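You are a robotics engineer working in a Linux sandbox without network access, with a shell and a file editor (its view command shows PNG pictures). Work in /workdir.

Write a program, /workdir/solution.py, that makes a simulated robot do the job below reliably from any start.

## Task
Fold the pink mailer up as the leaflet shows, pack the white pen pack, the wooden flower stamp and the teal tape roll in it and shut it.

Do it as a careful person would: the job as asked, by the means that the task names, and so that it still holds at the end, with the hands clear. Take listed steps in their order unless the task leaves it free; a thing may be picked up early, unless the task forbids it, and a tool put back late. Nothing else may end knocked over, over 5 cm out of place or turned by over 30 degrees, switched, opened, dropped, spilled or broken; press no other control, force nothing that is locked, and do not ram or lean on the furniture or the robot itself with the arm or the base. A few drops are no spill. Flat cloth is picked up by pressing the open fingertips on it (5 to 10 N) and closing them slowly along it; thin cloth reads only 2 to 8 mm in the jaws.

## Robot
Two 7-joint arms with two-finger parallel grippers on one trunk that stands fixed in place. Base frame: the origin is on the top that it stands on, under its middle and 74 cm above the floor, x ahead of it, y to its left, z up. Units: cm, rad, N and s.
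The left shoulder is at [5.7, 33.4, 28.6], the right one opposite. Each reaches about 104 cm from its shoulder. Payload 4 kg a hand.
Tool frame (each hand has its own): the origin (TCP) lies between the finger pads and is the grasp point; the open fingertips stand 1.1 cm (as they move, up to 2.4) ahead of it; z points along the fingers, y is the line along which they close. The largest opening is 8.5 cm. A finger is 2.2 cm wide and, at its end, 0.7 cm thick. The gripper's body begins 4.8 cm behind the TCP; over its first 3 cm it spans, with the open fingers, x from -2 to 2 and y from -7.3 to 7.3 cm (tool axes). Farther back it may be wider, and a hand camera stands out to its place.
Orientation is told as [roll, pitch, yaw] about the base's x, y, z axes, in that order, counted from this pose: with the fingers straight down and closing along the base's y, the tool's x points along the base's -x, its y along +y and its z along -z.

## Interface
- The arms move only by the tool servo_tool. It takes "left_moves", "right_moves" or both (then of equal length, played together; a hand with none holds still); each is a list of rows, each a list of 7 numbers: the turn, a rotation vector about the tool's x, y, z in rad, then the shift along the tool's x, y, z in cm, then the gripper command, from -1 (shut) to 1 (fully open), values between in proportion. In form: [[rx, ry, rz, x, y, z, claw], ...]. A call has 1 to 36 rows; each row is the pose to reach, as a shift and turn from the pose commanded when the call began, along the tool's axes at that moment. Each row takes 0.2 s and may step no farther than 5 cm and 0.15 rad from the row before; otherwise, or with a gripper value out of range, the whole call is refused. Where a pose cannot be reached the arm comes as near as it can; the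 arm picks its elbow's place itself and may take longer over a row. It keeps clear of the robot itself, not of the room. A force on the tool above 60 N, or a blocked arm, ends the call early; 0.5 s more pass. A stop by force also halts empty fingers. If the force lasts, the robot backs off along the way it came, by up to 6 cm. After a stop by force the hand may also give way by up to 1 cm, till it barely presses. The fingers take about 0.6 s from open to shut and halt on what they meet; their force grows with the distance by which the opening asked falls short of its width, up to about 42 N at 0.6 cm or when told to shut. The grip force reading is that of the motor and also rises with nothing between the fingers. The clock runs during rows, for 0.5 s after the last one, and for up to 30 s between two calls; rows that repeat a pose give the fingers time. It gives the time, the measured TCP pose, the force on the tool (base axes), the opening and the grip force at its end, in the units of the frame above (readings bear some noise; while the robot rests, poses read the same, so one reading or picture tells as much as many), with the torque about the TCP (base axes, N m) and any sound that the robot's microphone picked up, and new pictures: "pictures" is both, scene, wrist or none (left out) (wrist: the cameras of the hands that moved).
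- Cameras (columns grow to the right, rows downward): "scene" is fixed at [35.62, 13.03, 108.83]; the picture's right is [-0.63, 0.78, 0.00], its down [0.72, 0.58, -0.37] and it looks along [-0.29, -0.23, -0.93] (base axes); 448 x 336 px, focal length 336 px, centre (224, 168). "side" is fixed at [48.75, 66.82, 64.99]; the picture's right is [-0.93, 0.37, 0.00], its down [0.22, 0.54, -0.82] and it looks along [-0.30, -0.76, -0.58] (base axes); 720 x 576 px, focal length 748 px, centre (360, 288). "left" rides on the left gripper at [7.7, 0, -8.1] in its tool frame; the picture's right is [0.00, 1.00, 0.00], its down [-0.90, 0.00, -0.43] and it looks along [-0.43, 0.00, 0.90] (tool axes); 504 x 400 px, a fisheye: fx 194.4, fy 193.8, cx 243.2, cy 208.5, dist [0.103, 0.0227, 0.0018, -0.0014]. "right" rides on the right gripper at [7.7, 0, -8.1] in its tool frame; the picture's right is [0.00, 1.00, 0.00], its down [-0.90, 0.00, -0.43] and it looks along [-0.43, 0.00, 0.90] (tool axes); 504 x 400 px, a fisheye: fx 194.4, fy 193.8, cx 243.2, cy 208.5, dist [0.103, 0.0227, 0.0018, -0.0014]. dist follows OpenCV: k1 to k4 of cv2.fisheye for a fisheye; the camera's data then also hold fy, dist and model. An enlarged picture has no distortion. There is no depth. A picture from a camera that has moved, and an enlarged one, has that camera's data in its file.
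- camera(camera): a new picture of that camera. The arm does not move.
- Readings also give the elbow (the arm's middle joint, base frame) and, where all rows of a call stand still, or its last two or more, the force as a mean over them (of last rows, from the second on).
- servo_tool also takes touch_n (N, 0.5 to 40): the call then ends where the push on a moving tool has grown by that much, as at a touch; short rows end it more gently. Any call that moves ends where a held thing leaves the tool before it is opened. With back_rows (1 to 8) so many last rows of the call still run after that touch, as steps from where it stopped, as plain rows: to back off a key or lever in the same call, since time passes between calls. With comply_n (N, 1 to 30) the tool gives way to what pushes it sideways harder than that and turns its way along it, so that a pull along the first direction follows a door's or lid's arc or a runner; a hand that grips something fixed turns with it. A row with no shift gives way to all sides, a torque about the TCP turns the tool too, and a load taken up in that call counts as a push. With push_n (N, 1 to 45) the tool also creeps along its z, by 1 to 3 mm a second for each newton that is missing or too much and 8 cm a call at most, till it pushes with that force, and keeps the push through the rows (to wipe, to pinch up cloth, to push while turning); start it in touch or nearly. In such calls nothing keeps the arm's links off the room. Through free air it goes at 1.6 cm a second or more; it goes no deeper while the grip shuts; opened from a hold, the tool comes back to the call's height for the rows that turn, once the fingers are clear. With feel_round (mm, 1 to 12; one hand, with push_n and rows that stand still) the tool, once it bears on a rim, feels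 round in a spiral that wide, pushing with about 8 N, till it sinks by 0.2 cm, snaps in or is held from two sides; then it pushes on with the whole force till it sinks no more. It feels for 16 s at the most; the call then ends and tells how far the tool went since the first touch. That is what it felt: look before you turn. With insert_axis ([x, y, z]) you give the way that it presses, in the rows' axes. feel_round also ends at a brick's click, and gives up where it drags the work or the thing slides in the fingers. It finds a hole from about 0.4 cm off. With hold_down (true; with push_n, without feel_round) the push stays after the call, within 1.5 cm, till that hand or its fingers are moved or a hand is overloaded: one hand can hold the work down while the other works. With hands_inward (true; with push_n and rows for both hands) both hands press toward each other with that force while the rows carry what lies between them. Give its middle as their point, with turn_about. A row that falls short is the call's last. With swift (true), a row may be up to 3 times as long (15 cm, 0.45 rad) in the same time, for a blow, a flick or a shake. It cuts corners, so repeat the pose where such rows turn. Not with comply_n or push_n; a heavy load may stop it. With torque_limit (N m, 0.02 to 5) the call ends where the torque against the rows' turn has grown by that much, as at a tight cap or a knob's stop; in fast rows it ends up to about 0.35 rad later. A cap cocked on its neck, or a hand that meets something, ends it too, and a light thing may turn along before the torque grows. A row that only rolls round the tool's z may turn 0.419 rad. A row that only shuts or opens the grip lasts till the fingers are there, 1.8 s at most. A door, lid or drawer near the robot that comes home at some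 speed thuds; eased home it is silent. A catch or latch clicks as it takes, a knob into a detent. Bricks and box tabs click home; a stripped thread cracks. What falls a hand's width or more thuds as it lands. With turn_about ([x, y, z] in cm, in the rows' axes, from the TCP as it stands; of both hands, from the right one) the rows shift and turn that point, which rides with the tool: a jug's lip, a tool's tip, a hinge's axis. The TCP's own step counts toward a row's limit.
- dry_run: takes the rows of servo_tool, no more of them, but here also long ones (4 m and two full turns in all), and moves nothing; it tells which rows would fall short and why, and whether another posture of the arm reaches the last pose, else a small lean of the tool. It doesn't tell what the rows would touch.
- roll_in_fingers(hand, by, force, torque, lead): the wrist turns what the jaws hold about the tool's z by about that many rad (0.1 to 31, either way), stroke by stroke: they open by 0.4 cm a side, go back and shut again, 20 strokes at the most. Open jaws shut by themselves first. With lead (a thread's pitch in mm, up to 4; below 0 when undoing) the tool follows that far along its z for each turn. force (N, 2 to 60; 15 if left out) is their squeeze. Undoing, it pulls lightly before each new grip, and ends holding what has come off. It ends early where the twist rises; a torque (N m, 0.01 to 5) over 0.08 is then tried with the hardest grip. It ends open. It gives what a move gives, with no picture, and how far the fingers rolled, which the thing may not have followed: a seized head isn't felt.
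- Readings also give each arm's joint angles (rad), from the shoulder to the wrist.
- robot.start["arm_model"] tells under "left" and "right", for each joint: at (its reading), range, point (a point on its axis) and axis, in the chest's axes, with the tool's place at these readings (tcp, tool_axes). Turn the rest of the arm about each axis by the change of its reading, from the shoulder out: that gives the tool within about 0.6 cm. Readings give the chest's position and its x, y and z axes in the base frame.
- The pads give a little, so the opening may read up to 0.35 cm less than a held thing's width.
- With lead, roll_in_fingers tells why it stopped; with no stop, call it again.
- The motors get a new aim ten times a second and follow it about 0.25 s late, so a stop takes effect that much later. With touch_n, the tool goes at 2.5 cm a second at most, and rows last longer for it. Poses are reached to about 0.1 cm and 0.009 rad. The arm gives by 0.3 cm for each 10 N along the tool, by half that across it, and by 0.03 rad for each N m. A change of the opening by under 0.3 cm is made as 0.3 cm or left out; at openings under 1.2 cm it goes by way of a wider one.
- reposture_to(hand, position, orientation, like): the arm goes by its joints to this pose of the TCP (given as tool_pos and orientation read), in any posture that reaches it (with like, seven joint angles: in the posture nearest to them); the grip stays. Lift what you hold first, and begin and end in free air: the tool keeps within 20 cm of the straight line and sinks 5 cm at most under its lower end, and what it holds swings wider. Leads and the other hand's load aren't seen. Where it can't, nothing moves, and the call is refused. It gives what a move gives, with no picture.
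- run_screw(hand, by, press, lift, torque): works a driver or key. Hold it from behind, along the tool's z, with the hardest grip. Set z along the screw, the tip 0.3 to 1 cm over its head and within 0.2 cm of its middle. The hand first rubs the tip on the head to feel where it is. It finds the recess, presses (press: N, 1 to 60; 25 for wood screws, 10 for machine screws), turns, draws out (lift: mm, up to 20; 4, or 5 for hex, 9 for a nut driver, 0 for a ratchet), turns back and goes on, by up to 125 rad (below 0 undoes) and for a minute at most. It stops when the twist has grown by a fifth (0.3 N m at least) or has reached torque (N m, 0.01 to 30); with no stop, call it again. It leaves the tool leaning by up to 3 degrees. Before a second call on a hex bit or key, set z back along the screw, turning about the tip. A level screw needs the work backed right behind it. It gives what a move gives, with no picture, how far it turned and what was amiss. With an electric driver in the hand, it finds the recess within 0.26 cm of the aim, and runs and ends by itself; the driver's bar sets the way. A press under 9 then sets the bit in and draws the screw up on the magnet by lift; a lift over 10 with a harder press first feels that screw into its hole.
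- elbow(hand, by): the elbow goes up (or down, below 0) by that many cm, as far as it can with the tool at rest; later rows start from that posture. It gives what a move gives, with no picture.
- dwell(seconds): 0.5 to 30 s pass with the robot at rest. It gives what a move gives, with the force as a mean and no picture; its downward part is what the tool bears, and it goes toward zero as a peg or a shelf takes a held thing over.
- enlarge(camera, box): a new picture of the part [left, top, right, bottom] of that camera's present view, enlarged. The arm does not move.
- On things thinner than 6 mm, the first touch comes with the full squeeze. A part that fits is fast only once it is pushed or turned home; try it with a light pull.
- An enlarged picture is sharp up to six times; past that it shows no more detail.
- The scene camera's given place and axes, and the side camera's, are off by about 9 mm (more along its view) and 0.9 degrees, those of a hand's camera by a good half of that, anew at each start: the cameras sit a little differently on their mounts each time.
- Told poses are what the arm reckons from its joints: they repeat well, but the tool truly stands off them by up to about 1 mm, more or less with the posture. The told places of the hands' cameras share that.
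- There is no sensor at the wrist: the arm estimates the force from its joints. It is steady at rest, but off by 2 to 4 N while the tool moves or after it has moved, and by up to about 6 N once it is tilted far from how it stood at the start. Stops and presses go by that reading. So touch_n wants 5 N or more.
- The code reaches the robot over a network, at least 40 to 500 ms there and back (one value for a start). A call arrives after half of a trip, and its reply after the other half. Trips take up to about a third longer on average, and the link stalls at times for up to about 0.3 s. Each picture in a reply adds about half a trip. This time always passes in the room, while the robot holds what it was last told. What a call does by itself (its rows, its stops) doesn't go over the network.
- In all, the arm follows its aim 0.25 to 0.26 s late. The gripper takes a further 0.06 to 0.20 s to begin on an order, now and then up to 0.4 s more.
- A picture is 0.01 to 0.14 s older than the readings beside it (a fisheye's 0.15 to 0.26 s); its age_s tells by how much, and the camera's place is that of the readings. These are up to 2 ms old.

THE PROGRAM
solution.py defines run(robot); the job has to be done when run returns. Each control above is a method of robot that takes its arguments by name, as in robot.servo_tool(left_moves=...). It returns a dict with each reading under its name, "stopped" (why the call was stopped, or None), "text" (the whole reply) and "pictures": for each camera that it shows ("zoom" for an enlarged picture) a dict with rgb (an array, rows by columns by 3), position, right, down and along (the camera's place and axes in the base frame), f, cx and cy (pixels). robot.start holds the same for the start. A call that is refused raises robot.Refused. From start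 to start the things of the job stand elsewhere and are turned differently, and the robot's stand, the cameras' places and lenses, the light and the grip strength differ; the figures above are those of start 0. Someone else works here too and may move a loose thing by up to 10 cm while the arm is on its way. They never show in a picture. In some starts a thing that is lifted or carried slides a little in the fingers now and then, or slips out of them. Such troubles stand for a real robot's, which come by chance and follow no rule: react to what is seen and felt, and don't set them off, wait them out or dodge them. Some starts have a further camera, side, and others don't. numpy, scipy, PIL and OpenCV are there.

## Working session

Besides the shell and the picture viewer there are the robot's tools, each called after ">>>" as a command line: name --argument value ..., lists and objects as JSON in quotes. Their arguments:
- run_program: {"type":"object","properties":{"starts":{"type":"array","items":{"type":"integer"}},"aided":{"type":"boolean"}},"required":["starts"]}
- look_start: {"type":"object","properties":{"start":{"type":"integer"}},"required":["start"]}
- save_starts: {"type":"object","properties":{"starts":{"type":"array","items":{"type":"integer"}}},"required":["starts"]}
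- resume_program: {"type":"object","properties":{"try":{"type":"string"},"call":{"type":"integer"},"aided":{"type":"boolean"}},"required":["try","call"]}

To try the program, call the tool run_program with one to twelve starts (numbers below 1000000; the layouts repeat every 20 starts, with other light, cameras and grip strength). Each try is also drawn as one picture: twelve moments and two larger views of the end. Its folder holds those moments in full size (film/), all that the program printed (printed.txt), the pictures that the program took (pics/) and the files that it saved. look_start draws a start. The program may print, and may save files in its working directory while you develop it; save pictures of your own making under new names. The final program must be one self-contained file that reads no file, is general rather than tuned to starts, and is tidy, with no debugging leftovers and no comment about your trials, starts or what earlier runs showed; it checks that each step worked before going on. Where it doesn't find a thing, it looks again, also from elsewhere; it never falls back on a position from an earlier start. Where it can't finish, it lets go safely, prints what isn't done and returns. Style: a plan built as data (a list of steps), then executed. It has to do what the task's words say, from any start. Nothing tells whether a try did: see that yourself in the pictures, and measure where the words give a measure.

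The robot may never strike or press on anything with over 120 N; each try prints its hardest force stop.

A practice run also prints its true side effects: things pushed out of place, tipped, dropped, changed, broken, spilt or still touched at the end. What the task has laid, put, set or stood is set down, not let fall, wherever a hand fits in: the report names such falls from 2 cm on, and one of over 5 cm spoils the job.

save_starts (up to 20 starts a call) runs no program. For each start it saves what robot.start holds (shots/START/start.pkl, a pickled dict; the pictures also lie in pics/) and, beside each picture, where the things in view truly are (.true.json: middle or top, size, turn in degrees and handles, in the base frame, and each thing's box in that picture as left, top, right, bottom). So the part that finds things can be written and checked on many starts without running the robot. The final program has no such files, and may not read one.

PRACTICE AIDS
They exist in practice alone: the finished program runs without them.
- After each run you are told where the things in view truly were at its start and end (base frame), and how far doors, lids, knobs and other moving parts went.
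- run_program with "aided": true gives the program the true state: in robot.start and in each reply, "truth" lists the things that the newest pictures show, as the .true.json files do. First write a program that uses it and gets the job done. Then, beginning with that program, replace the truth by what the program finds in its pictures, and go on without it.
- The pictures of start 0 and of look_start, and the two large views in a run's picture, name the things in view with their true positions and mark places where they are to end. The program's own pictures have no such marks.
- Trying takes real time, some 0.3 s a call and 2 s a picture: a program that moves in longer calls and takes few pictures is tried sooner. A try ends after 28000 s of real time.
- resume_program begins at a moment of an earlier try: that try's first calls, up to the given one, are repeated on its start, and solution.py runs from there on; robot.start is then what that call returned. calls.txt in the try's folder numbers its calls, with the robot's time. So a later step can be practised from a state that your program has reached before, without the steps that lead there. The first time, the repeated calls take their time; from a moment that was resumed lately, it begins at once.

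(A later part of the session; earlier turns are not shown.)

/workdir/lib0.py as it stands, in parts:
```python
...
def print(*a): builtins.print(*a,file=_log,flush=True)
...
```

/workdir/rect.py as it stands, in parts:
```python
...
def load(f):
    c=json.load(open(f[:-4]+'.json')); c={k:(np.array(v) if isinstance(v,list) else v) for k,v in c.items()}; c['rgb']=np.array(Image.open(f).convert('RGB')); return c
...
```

View /workdir/v/r.png

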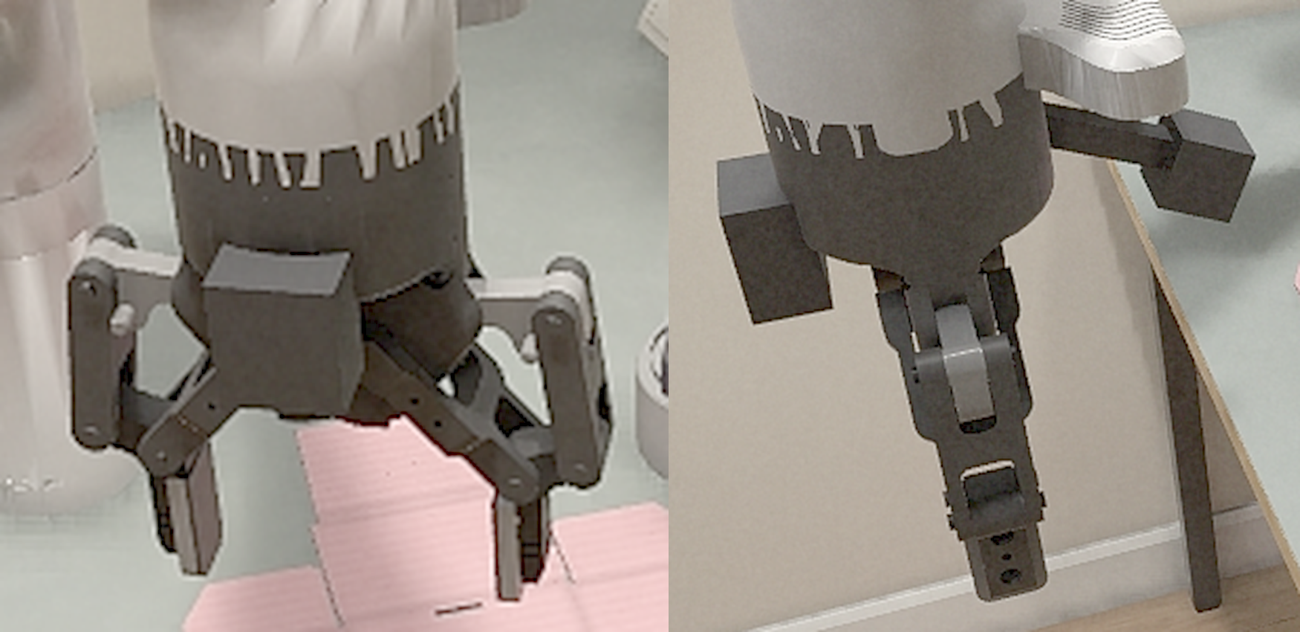

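```bash
cd /workdir && ls && cat lib0.py
```

```text
e1.py
e2.py
last.sh
lib0.py
mont.py
pics
rect.py
runs
shots
solution.py
start0
t1.py
v
import numpy as np, time
from scipy.spatial.transform import Rotation as Rot
np.set_printoptions(suppress=True,precision=2,linewidth=200)
R0=np.diag([-1.,1,-1])
A=lambda *a:np.array(a,float)
def unit(v): v=np.asarray(v,float); return v/np.linalg.norm(v)
def rot(ax,deg): return Rot.from_rotvec(unit(ax)*np.radians(deg)).as_matrix()
def frame(z,x):
    z=unit(z); x=np.asarray(x,float); x=unit(x-z*(x@z)); return np.c_[x,np.cross(z,x),z]
_log=open('log.txt','w')
import builtins
def print(*a): builtins.print(*a,file=_log,flush=True)
class Bot:
    def __init__(s,robot):
        s.r=robot; s.last=robot.start; s.cmd={h:s.pose(h) for h in('left','right')}
        s.g={h:(s.last[h+'_gripper_width']/8.5*2-1 if s.last[h+'_gripper_width']>0.5 else -1) for h in('left','right')}
        for h in s.g: s.g[h]=float(np.clip(s.g[h],-1,1))
        s.T={}; s.n=0; s.upd(robot.start)
    def upd(s,r):
        if 'left_tool_pos' in r: s.last=r
        t=r.get('truth')
        if t:
            if isinstance(t,dict): t=t['things']
            s.fresh={th['name']:th for th in t}; s.T.update(s.fresh)
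    def pose(s,h):
        return A(*s.last[h+'_tool_pos']),Rot.from_euler('xyz',s.last[h+'_orientation']).as_matrix()@R0
    def force(s,h): return A(*s.last[h+'_wrist_force'])
    def call(s,name,**kw):
        s.n+=1; r=getattr(s.r,name)(**kw); s.upd(r); return r
    def move(s,step=4.0,ang=0.14,say=None,**kw):
        """left/right = list of (p,R,g)"""
        paths={h:kw.pop(h) for h in('left','right') if h in kw}
        paths={h:(p if isinstance(p,list) else [p]) for h,p in paths.items()}
        m=max(len(p) for p in paths.values()); rows={h:[] for h in paths}
        cur={h:(*s.cmd[h],s.g[h]) for h in paths}
        for k in range(m):
            tg={}; n=1
            for h,p in paths.items():
                t=list(p[min(k,len(p)-1)])+[None,None]; t=[cur[h][i] if t[i] is None else t[i] for i in range(3)]; tg[h]=t
                n=max(n,int(np.ceil(np.linalg.norm(t[0]-cur[h][0])/step)),int(np.ceil(Rot.from_matrix(cur[h][1].T@t[1]).magnitude()/ang)))
            for h in paths:
                rv=Rot.from_matrix(cur[h][1].T@tg[h][1]).as_rotvec()
                for i in range(1,n+1):
                    rows[h].append((cur[h][0]+(tg[h][0]-cur[h][0])*i/n,cur[h][1]@Rot.from_rotvec(rv*i/n).as_matrix(),tg[h][2]))
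                cur[h]=tg[h]
        N=len(next(iter(rows.values())))
        for a in range(0,N,36):
            arg={}
            for h in paths:
                p0,Q=s.cmd[h]
                arg[h+'_moves']=[[*map(float,Rot.from_matrix(Q.T@R).as_rotvec()),*map(float,Q.T@(p-p0)),float(g)] for p,R,g in rows[h][a:a+36]]
            k2=dict(kw)
            if a+36<N: k2.pop('pictures',None)
            r=s.call('servo_tool',**arg,**k2)
            bad=False
            for h in paths:
                p,R,g=rows[h][a:a+36][-1]; s.g[h]=g; s.cmd[h]=(p,R)
                mp,mR=s.pose(h); e=np.linalg.norm(mp-p); ea=Rot.from_matrix(mR.T@R).magnitude()
                if say or e>0.5 or ea>0.05 or r['stopped']: print(f'#{s.n} t={r["time_s"]}',say,h,'pos',mp,'err',mp-p,round(ea,3),'F',s.force(h),'w',r[h+'_gripper_width'],(r['stopped'] or '')[:110])
                if r['stopped'] or e>0.8 or ea>0.08 or 'push_n' in kw: s.cmd[h]=(mp,mR); bad=True
            ex=[l for l in r['text'].split('\n') if not l.startswith(('left_','right_','time_s','chest','left joints','right joints','stopped in'))]
            if ex: print('   >>',' | '.join(ex)[:500])
            if r['stopped']: break
        return r
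    def rep(s,h,p,R,like=None):
        kw={} if like is None else dict(like=[float(x) for x in like])
        r=s.call('reposture_to',hand=h,position=[float(x) for x in p],orientation=[float(x) for x in Rot.from_matrix(R@R0).as_euler('xyz')],**kw)
        s.cmd[h]=(A(*p),R); print('rep',h,s.pose(h)[0]-p,r[h+'_joint angles'],r['stopped']); return r
    def box(s):
        m=s.T['pink mailer']; a=m['yaw']; c=A(*m['centre']); c[2]=0
        if 'pink mailer front wall' in s.T:
            ax=s.T['pink mailer front wall']['axis']; a2=np.degrees(np.arctan2(-ax[1],-ax[0]))
            a=a+((a2-a+90)%180-90)*.6
        return c,rot([0,0,1],a)
    def state(s,tag='',cam=None):
        if cam: s.call('camera',camera=cam)
        m=s.T['pink mailer']
        print(f'#{s.n}',tag,'box',m['centre'],m['yaw'],m.get('tilt'),{''.join(w[0] for w in k.split()[2:]):v['now'] for k,v in sorted(s.fresh.items()) if 'now' in v and abs(v['now'])>0.5})
```

```bash
cd /workdir && cat e2.py && cat rect.py && cat last.sh && cat mont.py && cat shots/0/pics/000_scene.true.json | head -150
```

```text
def run(robot):
    t0=time.time()
    b=Bot(robot)
    V={342.9:0,285.1:1,213.4:2,367.6:3}[robot.start['pictures']['scene']['f']]
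    c,M=b.box(); W=lambda p:c+M@A(*p); D=lambda *p:M@A(*p); L=lambda p:M.T@(p-c)
    tip=lambda p,R:(W(p)-2.4*R[:,2],R,-1)
    Z=A(0,0,1); off=A(-1.1,0,2.4)
    edge=lambda p,R:(W(p)-R@off,R,-1)
    def where(h,tag=''):
        p,R=b.pose(h); e=L(p+R@off); m=b.T['pink mailer']
        print(b.n,b.last['time_s'],tag,'at',e,'F',M.T@b.force(h),m['tilt'],{''.join(w[0] for w in k.split()[2:]):v['now'] for k,v in sorted(b.fresh.items()) if 'now' in v and abs(v['now'])>0.9}); return e
    def P(H,o,a,r,t=0):
        s,cs=np.sin(np.radians(a)),np.cos(np.radians(a)); return H+o*(r*cs+t*s)+Z*(r*s-t*cs)
    def lift(h,H,o,Lp,top=42):
        R=frame(-Z,M@o)
        b.move(**{h:[edge(H+o*(Lp+.8)+Z*z,R) for z in (3,.6,0,-.15,-.15)]})
        b.move(**{h:edge(H+o*(Lp-.6)-Z*.15,R)},step=.1,touch_n=5)
        r=(where(h,'touch')-H)@o-.2
        b.move(**{h:[edge(P(H,o,a,r)-Z*.15,R) for a in (0,0,1,2,4,6,9,12,16,20,25,30,36,top)]}); where(h,'lifted')
        R=frame(M@(-.6*o-Z),M@o)
        b.move(**{h:[edge(P(H,o,top-5,r)+o*2,None or b.cmd[h][1]),edge(H+o*(Lp+.6)+Z*2.5,R),edge(H+o*(Lp+.6)+Z*1.05,R)]}); where(h,'released')
        up=lambda a,r=Lp-1.2,R=R:edge(P(H,o,a,r,.15),R)
        a0=np.degrees(1.2/Lp)
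        b.move(**{h:[up(a0,Lp),up(a0+4,Lp-.4),up(a0+10,Lp-.7),up(35,Lp-1),up(45)]}); where(h,'under')
        return up
    def hold(h,p,R):
        b.move(**{h:[tip(p+Z*4,R),tip(p+Z*.9,R)]})
        b.move(**{h:[(None,)]*4},push_n=15,hold_down=True,insert_axis=[float(x) for x in R.T@-Z],say='hold')
    def fast(**kw): b.move(step=12,ang=.42,swift=True,**kw)
    if V in (0,1):
        Rl=frame(D(-.3,-.45,-1),A(-1,0,0))
        fast(left=[tip((5,4.4,20),Rl),tip((5,4.4,8),Rl)],right=[(A(42,-22,22),rot(Z,-130)@R0,-1),edge((3,-13,8),frame(-Z,D(0,-1,0)))])
        hold('left',A(5,3.5,0),Rl); b.state(cam='scene'); c,M=b.box()
        H,o=A(3,-5.15,.15),A(0,-1,0)
        up=lift('right',H,o,7.2)
        R=frame(-Z,M@o)
        def probe(top,t):
            b.move(right=[up(a,R=R if a>100 else frame(M@(-.4*o-Z),M@o)) for a in list(range(60,top,15))+[top]]); where('right','top')
            if t: b.call('dwell',seconds=t); where('right','held')
            b.move(right=[up(a,R=R if a>100 else frame(M@(-.4*o-Z),M@o)) for a in list(range(top,55,-20))+[55]]); where('right','free')
        if V==0:
            for t in (0,3,10,30): probe(135,t)
        else:
            for top,t in ((150,0),(160,0),(170,0),(170,10)): probe(top,t)
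    if V==2:
        Rr=frame(D(.4,.3,-1),D(-1,0,0))
        fast(left=[(A(45,20,22),rot(Z,100)@R0,-1),edge((25,2.5,8),frame(-Z,D(1,0,0)))],right=[tip((0,0,20),Rr),tip((0,0,8),Rr)])
        Rr=frame(D(0,.5,-1),D(-1,0,0))
        hold('right',A(-1,0,0),Rr); b.state(cam='scene'); c,M=b.box()
        H,o=A(17,2.5,.15),A(1,0,0)
        up=lift('left',H,o,7.45); b.state(cam='side')
        R=b.cmd['left'][1]
        def chain(a1,a2,r):
            p=P(A(9.33,2.5,.15),o,a1,7.3); p=P(p,o,a1+a2/2,.68); return P(p,o,a1+a2,r,.15)
        b.move(left=[edge(chain(a,40,r),R) for a,r in ((5,6),(15,5.5),(30,5),(45,4.5))]); where('left','45')
        R=frame(-Z,M@o)
        b.move(left=[edge(chain(a,a2,4),R) for a,a2 in ((60,50),(75,60),(90,70))]); where('left','90')
        b.move(left=[edge(chain(a,a2,4),R) for a,a2 in ((90,80),(90,90))]); where('left','90')
        b.state(cam='side')
        for a2 in (110,130,150):
            b.move(left=[edge(chain(90,a2,4)-o*2.2*(a2-90)/60,R)]); where('left',a2)
        b.state(cam='side')
        b.move(left=(b.cmd['left'][0]+Z*14,)); where('left','free')
    if V==3:
        Rr=frame(D(0,.5,-1),D(-1,0,0))
        fast(left=[(A(45,20,22),rot(Z,100)@R0,-1),edge((16,-8,8),frame(-Z,D(1,0,0)))],right=[tip((0,-8,20),Rr),tip((0,-8,8),Rr)])
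        hold('right',A(0,-8,0),Rr); b.state(cam='scene'); c,M=b.box()
        H,o=A(9,-8,.15),A(1,0,0)
        up=lift('left',H,o,4.85,55); b.state(cam='side')
        R=frame(-Z,M@o)
        def probe(top,t,lo):
            b.move(left=[up(a) for a in list(range(45,top,15))+[top]]); where('left','top')
            if t: b.call('dwell',seconds=t); where('left','held')
            b.move(left=[up(a) for a in list(range(top,lo,-20))+[lo]]); where('left','free')
        for top,t in ((90,0),(120,0),(140,0),(140,8)): probe(top,t,25)
    print(time.time()-t0)
import json,numpy as np,cv2,sys
from PIL import Image
def load(f):
    c=json.load(open(f[:-4]+'.json')); c={k:(np.array(v) if isinstance(v,list) else v) for k,v in c.items()}; c['rgb']=np.array(Image.open(f).convert('RGB')); return c
def project(c,P):
    d=P-c['position']; x,y,z=d@c['right'],d@c['down'],d@c['along']
    if c.get('model')=='fisheye':
        r=np.hypot(x,y)+1e-9; t=np.arctan2(r,z); k=c['dist']; td=t*(1+k[0]*t**2+k[1]*t**4+k[2]*t**6+k[3]*t**8)
        return np.stack([c['cx']+c['f']*td*x/r,c['cy']+c['fy']*td*y/r],-1)
    return np.stack([c['cx']+c['f']*x/z,c['cy']+c.get('fy',c['f'])*y/z],-1)
def rectify(c,cx,cy,yaw,u0,u1,v0,v1,s,z=.3):
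    U,V=np.meshgrid(np.arange(u0,u1,1/s),np.arange(v1,v0,-1/s)); a=np.radians(yaw)
    P=np.stack([cx+U*np.cos(a)-V*np.sin(a),cy+U*np.sin(a)+V*np.cos(a),U*0+z],-1); q=project(c,P).astype(np.float32)
    return cv2.remap(c['rgb'],q[...,0]-.5,q[...,1]-.5,cv2.INTER_CUBIC)
if __name__=='__main__':
    c=load('runs/002_start7/pics/006_zoom.png')
    im=rectify(c,22.4,-19.7,72,-28,28,-16,33,25)
    Image.fromarray(im).save('v/r.png')
date; for d in $(ls -d runs/* | tail -${1:-1}); do echo $d; cat $d/log.txt | cut -c1-${2:-220}; tail -5 $d/printed.txt | cut -c1-300; done
import sys,glob
from PIL import Image,ImageDraw
def mont(files,out,cols=3,w=None):
    ims=[Image.open(f).convert('RGB') for f in files]
    w=w or ims[0].size[0]
    ims=[i.resize((w,int(i.size[1]*w/i.size[0])),Image.LANCZOS) for i in ims]
    h=max(i.size[1] for i in ims); rows=(len(ims)+cols-1)//cols
    M=Image.new('RGB',(w*min(cols,len(ims)),h*rows))
    for k,(i,f) in enumerate(zip(ims,files)):
        d=ImageDraw.Draw(i); t=f.split('/')[-1][:-4]; d.rectangle([0,0,6*len(t)+4,12],fill='black'); d.text((2,0),t,fill='yellow')
        M.paste(i,(w*(k%cols),h*(k//cols)))
    M.save(out)
if __name__=='__main__':
    mont(sys.argv[3:],'v/m.png',int(sys.argv[1]),int(sys.argv[2]))
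{"time_s": 0.0, "things": [{"name": "pink mailer", "centre": [10.1, -16.1, 0.2], "size": [18.6, 10.3, 0.3], "yaw": 94.0, "tilt": 0, "foot_top_z": [0.0, 0.3], "box": [165, 157, 227, 211]}, {"name": "white pen pack", "centre": [5.1, 19.5, 1.8], "size": [4.4, 14.8, 1.7], "yaw": 92.0, "tilt": 0, "foot_top_z": [0.9, 2.6], "box": [273, 214, 310, 260]}, {"name": "pink mailer inside", "top": [9.7, -16.2, 0.3], "size": [14.2, 7.6], "yaw": 94.0}, {"name": "wooden flower stamp", "centre": [18.0, 17.9, 1.8], "size": [3.8, 5.0, 1.8], "yaw": -178.0, "tilt": 0, "foot_top_z": [0.9, 2.7], "box": [253, 256, 274, 277]}, {"name": "teal tape roll", "centre": [25.5, 21.7, 1.7], "size": [4.4, 4.4, 1.6], "yaw": 92.0, "tilt": 0, "foot_top_z": [0.9, 2.5], "box": [251, 287, 267, 303]}, {"name": "pink mailer front wall", "centre": [18.8, -15.5, 0.2], "moves": "turns", "axis": [0.07, -1.0, 0.0], "pivot": [15.2, -15.8, 0.2], "now": -0.0, "shut_open": [90.0, 0.0], "box": [152, 181, 209, 228]}, {"name": "pink mailer right front ear", "centre": [17.9, -4.3, 0.2], "handles": [[17.4, -2.6, 0.2]], "moves": "turns", "axis": [1.0, 0.07, 0.0], "pivot": [18.3, -6.5, 0.2], "now": -0.0, "shut_open": [90.0, 0.0], "box": [196, 211, 219, 232]}, {"name": "pink mailer left front ear", "centre": [19.5, -26.8, 0.2], "handles": [[19.3, -28.4, 0.2]], "moves": "turns", "axis": [-1.0, -0.07, 0.0], "pivot": [19.6, -24.5, 0.2], "now": -0.0, "shut_open": [90.0, 0.0], "box": [145, 175, 165, 197]}]}
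```

View /workdir/start0/pics/000_side.png

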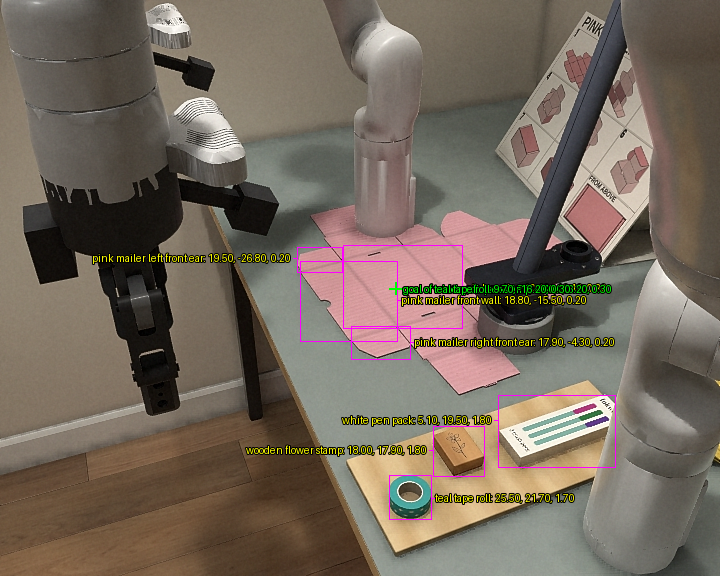

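```bash
cd /workdir && ls v runs runs/*/pics | head -100; python3 - <<'E'
import json,glob
for s in range(20):
    T={}
    for f in glob.glob(f'shots/{s}/pics/*.true.json'):
        for t in json.load(open(f))['things']: T[t['name']]=t
    m=T.get('pink mailer')
    print(s,m['centre'][:2],m['yaw'],[(k.split()[1],T[k]['centre'][:2],T[k]['yaw']) for k in('white pen pack','wooden flower stamp','teal tape roll') if k in T])
E
```

```text
runs:
002_start7
003_start2
004_start2
005_start2
006_start2
007_start2
008_start2
009_start2
011_start22
011_start42
011_start62
011_start82

runs/002_start7/pics:
000_left.json
000_left.png
000_right.json
000_right.png
000_scene.json
000_scene.png
000_side.json
000_side.png
001_zoom.json
001_zoom.png
002_zoom.json
002_zoom.png
003_zoom.json
003_zoom.png
004_zoom.json
004_zoom.png
005_zoom.json
005_zoom.png
006_zoom.json
006_zoom.png

runs/003_start2/pics:
000_left.json
000_left.png
000_right.json
000_right.png
000_scene.json
000_scene.png
000_side.json
000_side.png
004_scene.json
004_scene.png
009_side.json
009_side.png
010_right.json
010_right.png
010_scene.json
010_scene.png

runs/004_start2/pics:
011_right.json
011_right.png
011_scene.json
011_scene.png
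012_side.json
012_side.png
017_side.json
017_side.png
018_right.json
018_right.png
020_side.json
020_side.png
021_right.json
021_right.png
022_side.json
022_side.png

runs/005_start2/pics:
012_right.json
012_right.png
012_scene.json
012_scene.png
013_side.json
013_side.png
022_side.json
022_side.png

runs/006_start2/pics:
012_right.json
012_right.png
012_scene.json
012_scene.png
013_side.json
013_side.png
042_side.json
042_side.png

runs/007_start2/pics:
012_right.json
012_right.png
012_scene.json
012_scene.png
013_side.json
013_side.png
045_side.json
0 [10.1, -16.1] 94.0 [('pen', [5.1, 19.5], 92.0), ('flower', [18.0, 17.9], -178.0), ('tape', [25.5, 21.7], 92.0)]
1 [24.4, -22.8] 100.0 [('pen', [8.0, 16.2], 82.0), ('flower', [20.4, 12.4], 172.0), ('tape', [28.5, 14.7], 82.0)]
2 [22.9, -7.5] 24.0 [('pen', [39.6, 27.8], 35.0), ('flower', [45.2, 16.2], 125.0), ('tape', [52.5, 11.8], 35.0)]
3 [14.6, -15.4] 54.0 [('pen', [1.2, 18.6], 92.0), ('flower', [14.1, 17.2], -178.0), ('tape', [21.6, 21.0], 92.0)]
4 [21.9, -23.5] 102.0 [('pen', [7.0, 16.0], 93.0), ('flower', [19.8, 14.6], -177.0), ('tape', [27.4, 18.5], 93.0)]
5 [20.2, -19.2] 70.0 [('pen', [8.3, 13.9], 98.0), ('flower', [21.3, 13.6], -172.0), ('tape', [28.4, 18.1], 98.0)]
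6 [24.2, -20.0] 83.0 [('pen', [8.7, 17.9], 87.0), ('flower', [21.3, 15.1], 177.0), ('tape', [29.2, 18.1], 87.0)]
7 [22.4, -19.7] 72.0 [('pen', [9.0, 14.7], 95.0), ('flower', [21.9, 14.0], -175.0), ('tape', [29.3, 18.2], 95.0)]
8 [13.0, -16.6] 125.0 [('pen', [2.1, 18.0], 95.0), ('flower', [15.1, 17.2], -175.0), ('tape', [22.4, 21.4], 95.0)]
9 [21.4, -21.3] 118.0 [('pen', [7.5, 17.0], 87.0), ('flower', [20.2, 14.2], 177.0), ('tape', [28.1, 17.3], 87.0)]
10 [24.8, -22.1] 107.0 [('pen', [7.7, 16.7], 90.0), ('flower', [20.5, 14.8], -180.0), ('tape', [28.2, 18.3], 90.0)]
11 [20.1, -20.8] 69.0 [('pen', [8.3, 15.1], 96.0), ('flower', [21.3, 14.5], -174.0), ('tape', [28.5, 18.9], 96.0)]
12 [19.4, -5.6] 23.0 [('pen', [58.1, 21.6], -109.0), ('flower', [46.7, 27.8], -19.0), ('tape', [38.3, 27.0], -109.0)]
13 [20.3, -19.9] 94.0 [('pen', [7.0, 14.7], 90.0), ('flower', [19.8, 12.7], 180.0), ('tape', [27.5, 16.2], 90.0)]
14 [25.5, -20.0] 112.0 [('pen', [7.4, 19.3], 80.0), ('flower', [19.7, 15.2], 170.0), ('tape', [27.9, 17.4], 80.0)]
15 [24.4, -12.3] 27.0 [('pen', [39.1, 27.5], 50.0), ('flower', [47.7, 17.8], 140.0), ('tape', [55.8, 15.6], 50.0)]
16 [21.1, -22.3] 106.0 [('pen', [8.0, 18.4], 89.0), ('flower', [20.8, 16.1], 179.0), ('tape', [28.6, 19.4], 89.0)]
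17 [24.4, -18.8] 120.0 [('pen', [7.4, 19.0], 85.0), ('flower', [19.9, 15.8], 175.0), ('tape', [27.9, 18.6], 85.0)]
18 [19.2, -3.5] 39.0 [('pen', [54.0, 21.0], -121.0), ('flower', [44.1, 29.3], -31.0), ('tape', [35.7, 30.3], -121.0)]
19 [21.8, -19.2] 99.0 [('pen', [7.5, 14.8], 89.0), ('flower', [20.2, 12.6], 179.0), ('tape', [28.0, 15.9], 89.0)]
```

View /workdir/v/r.png

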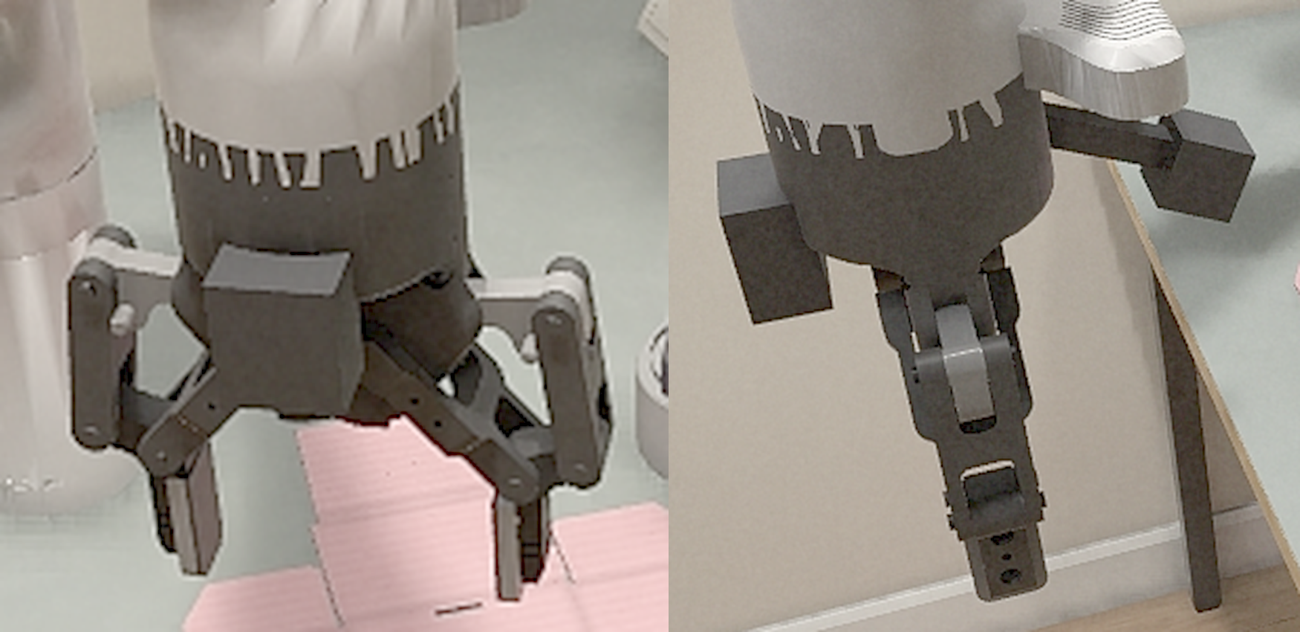

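```bash
cd /workdir && python3 rect.py && python3 mont.py 3 500 runs/002_start7/pics/00[1-6]_zoom.png
```

```text
(no output)
```

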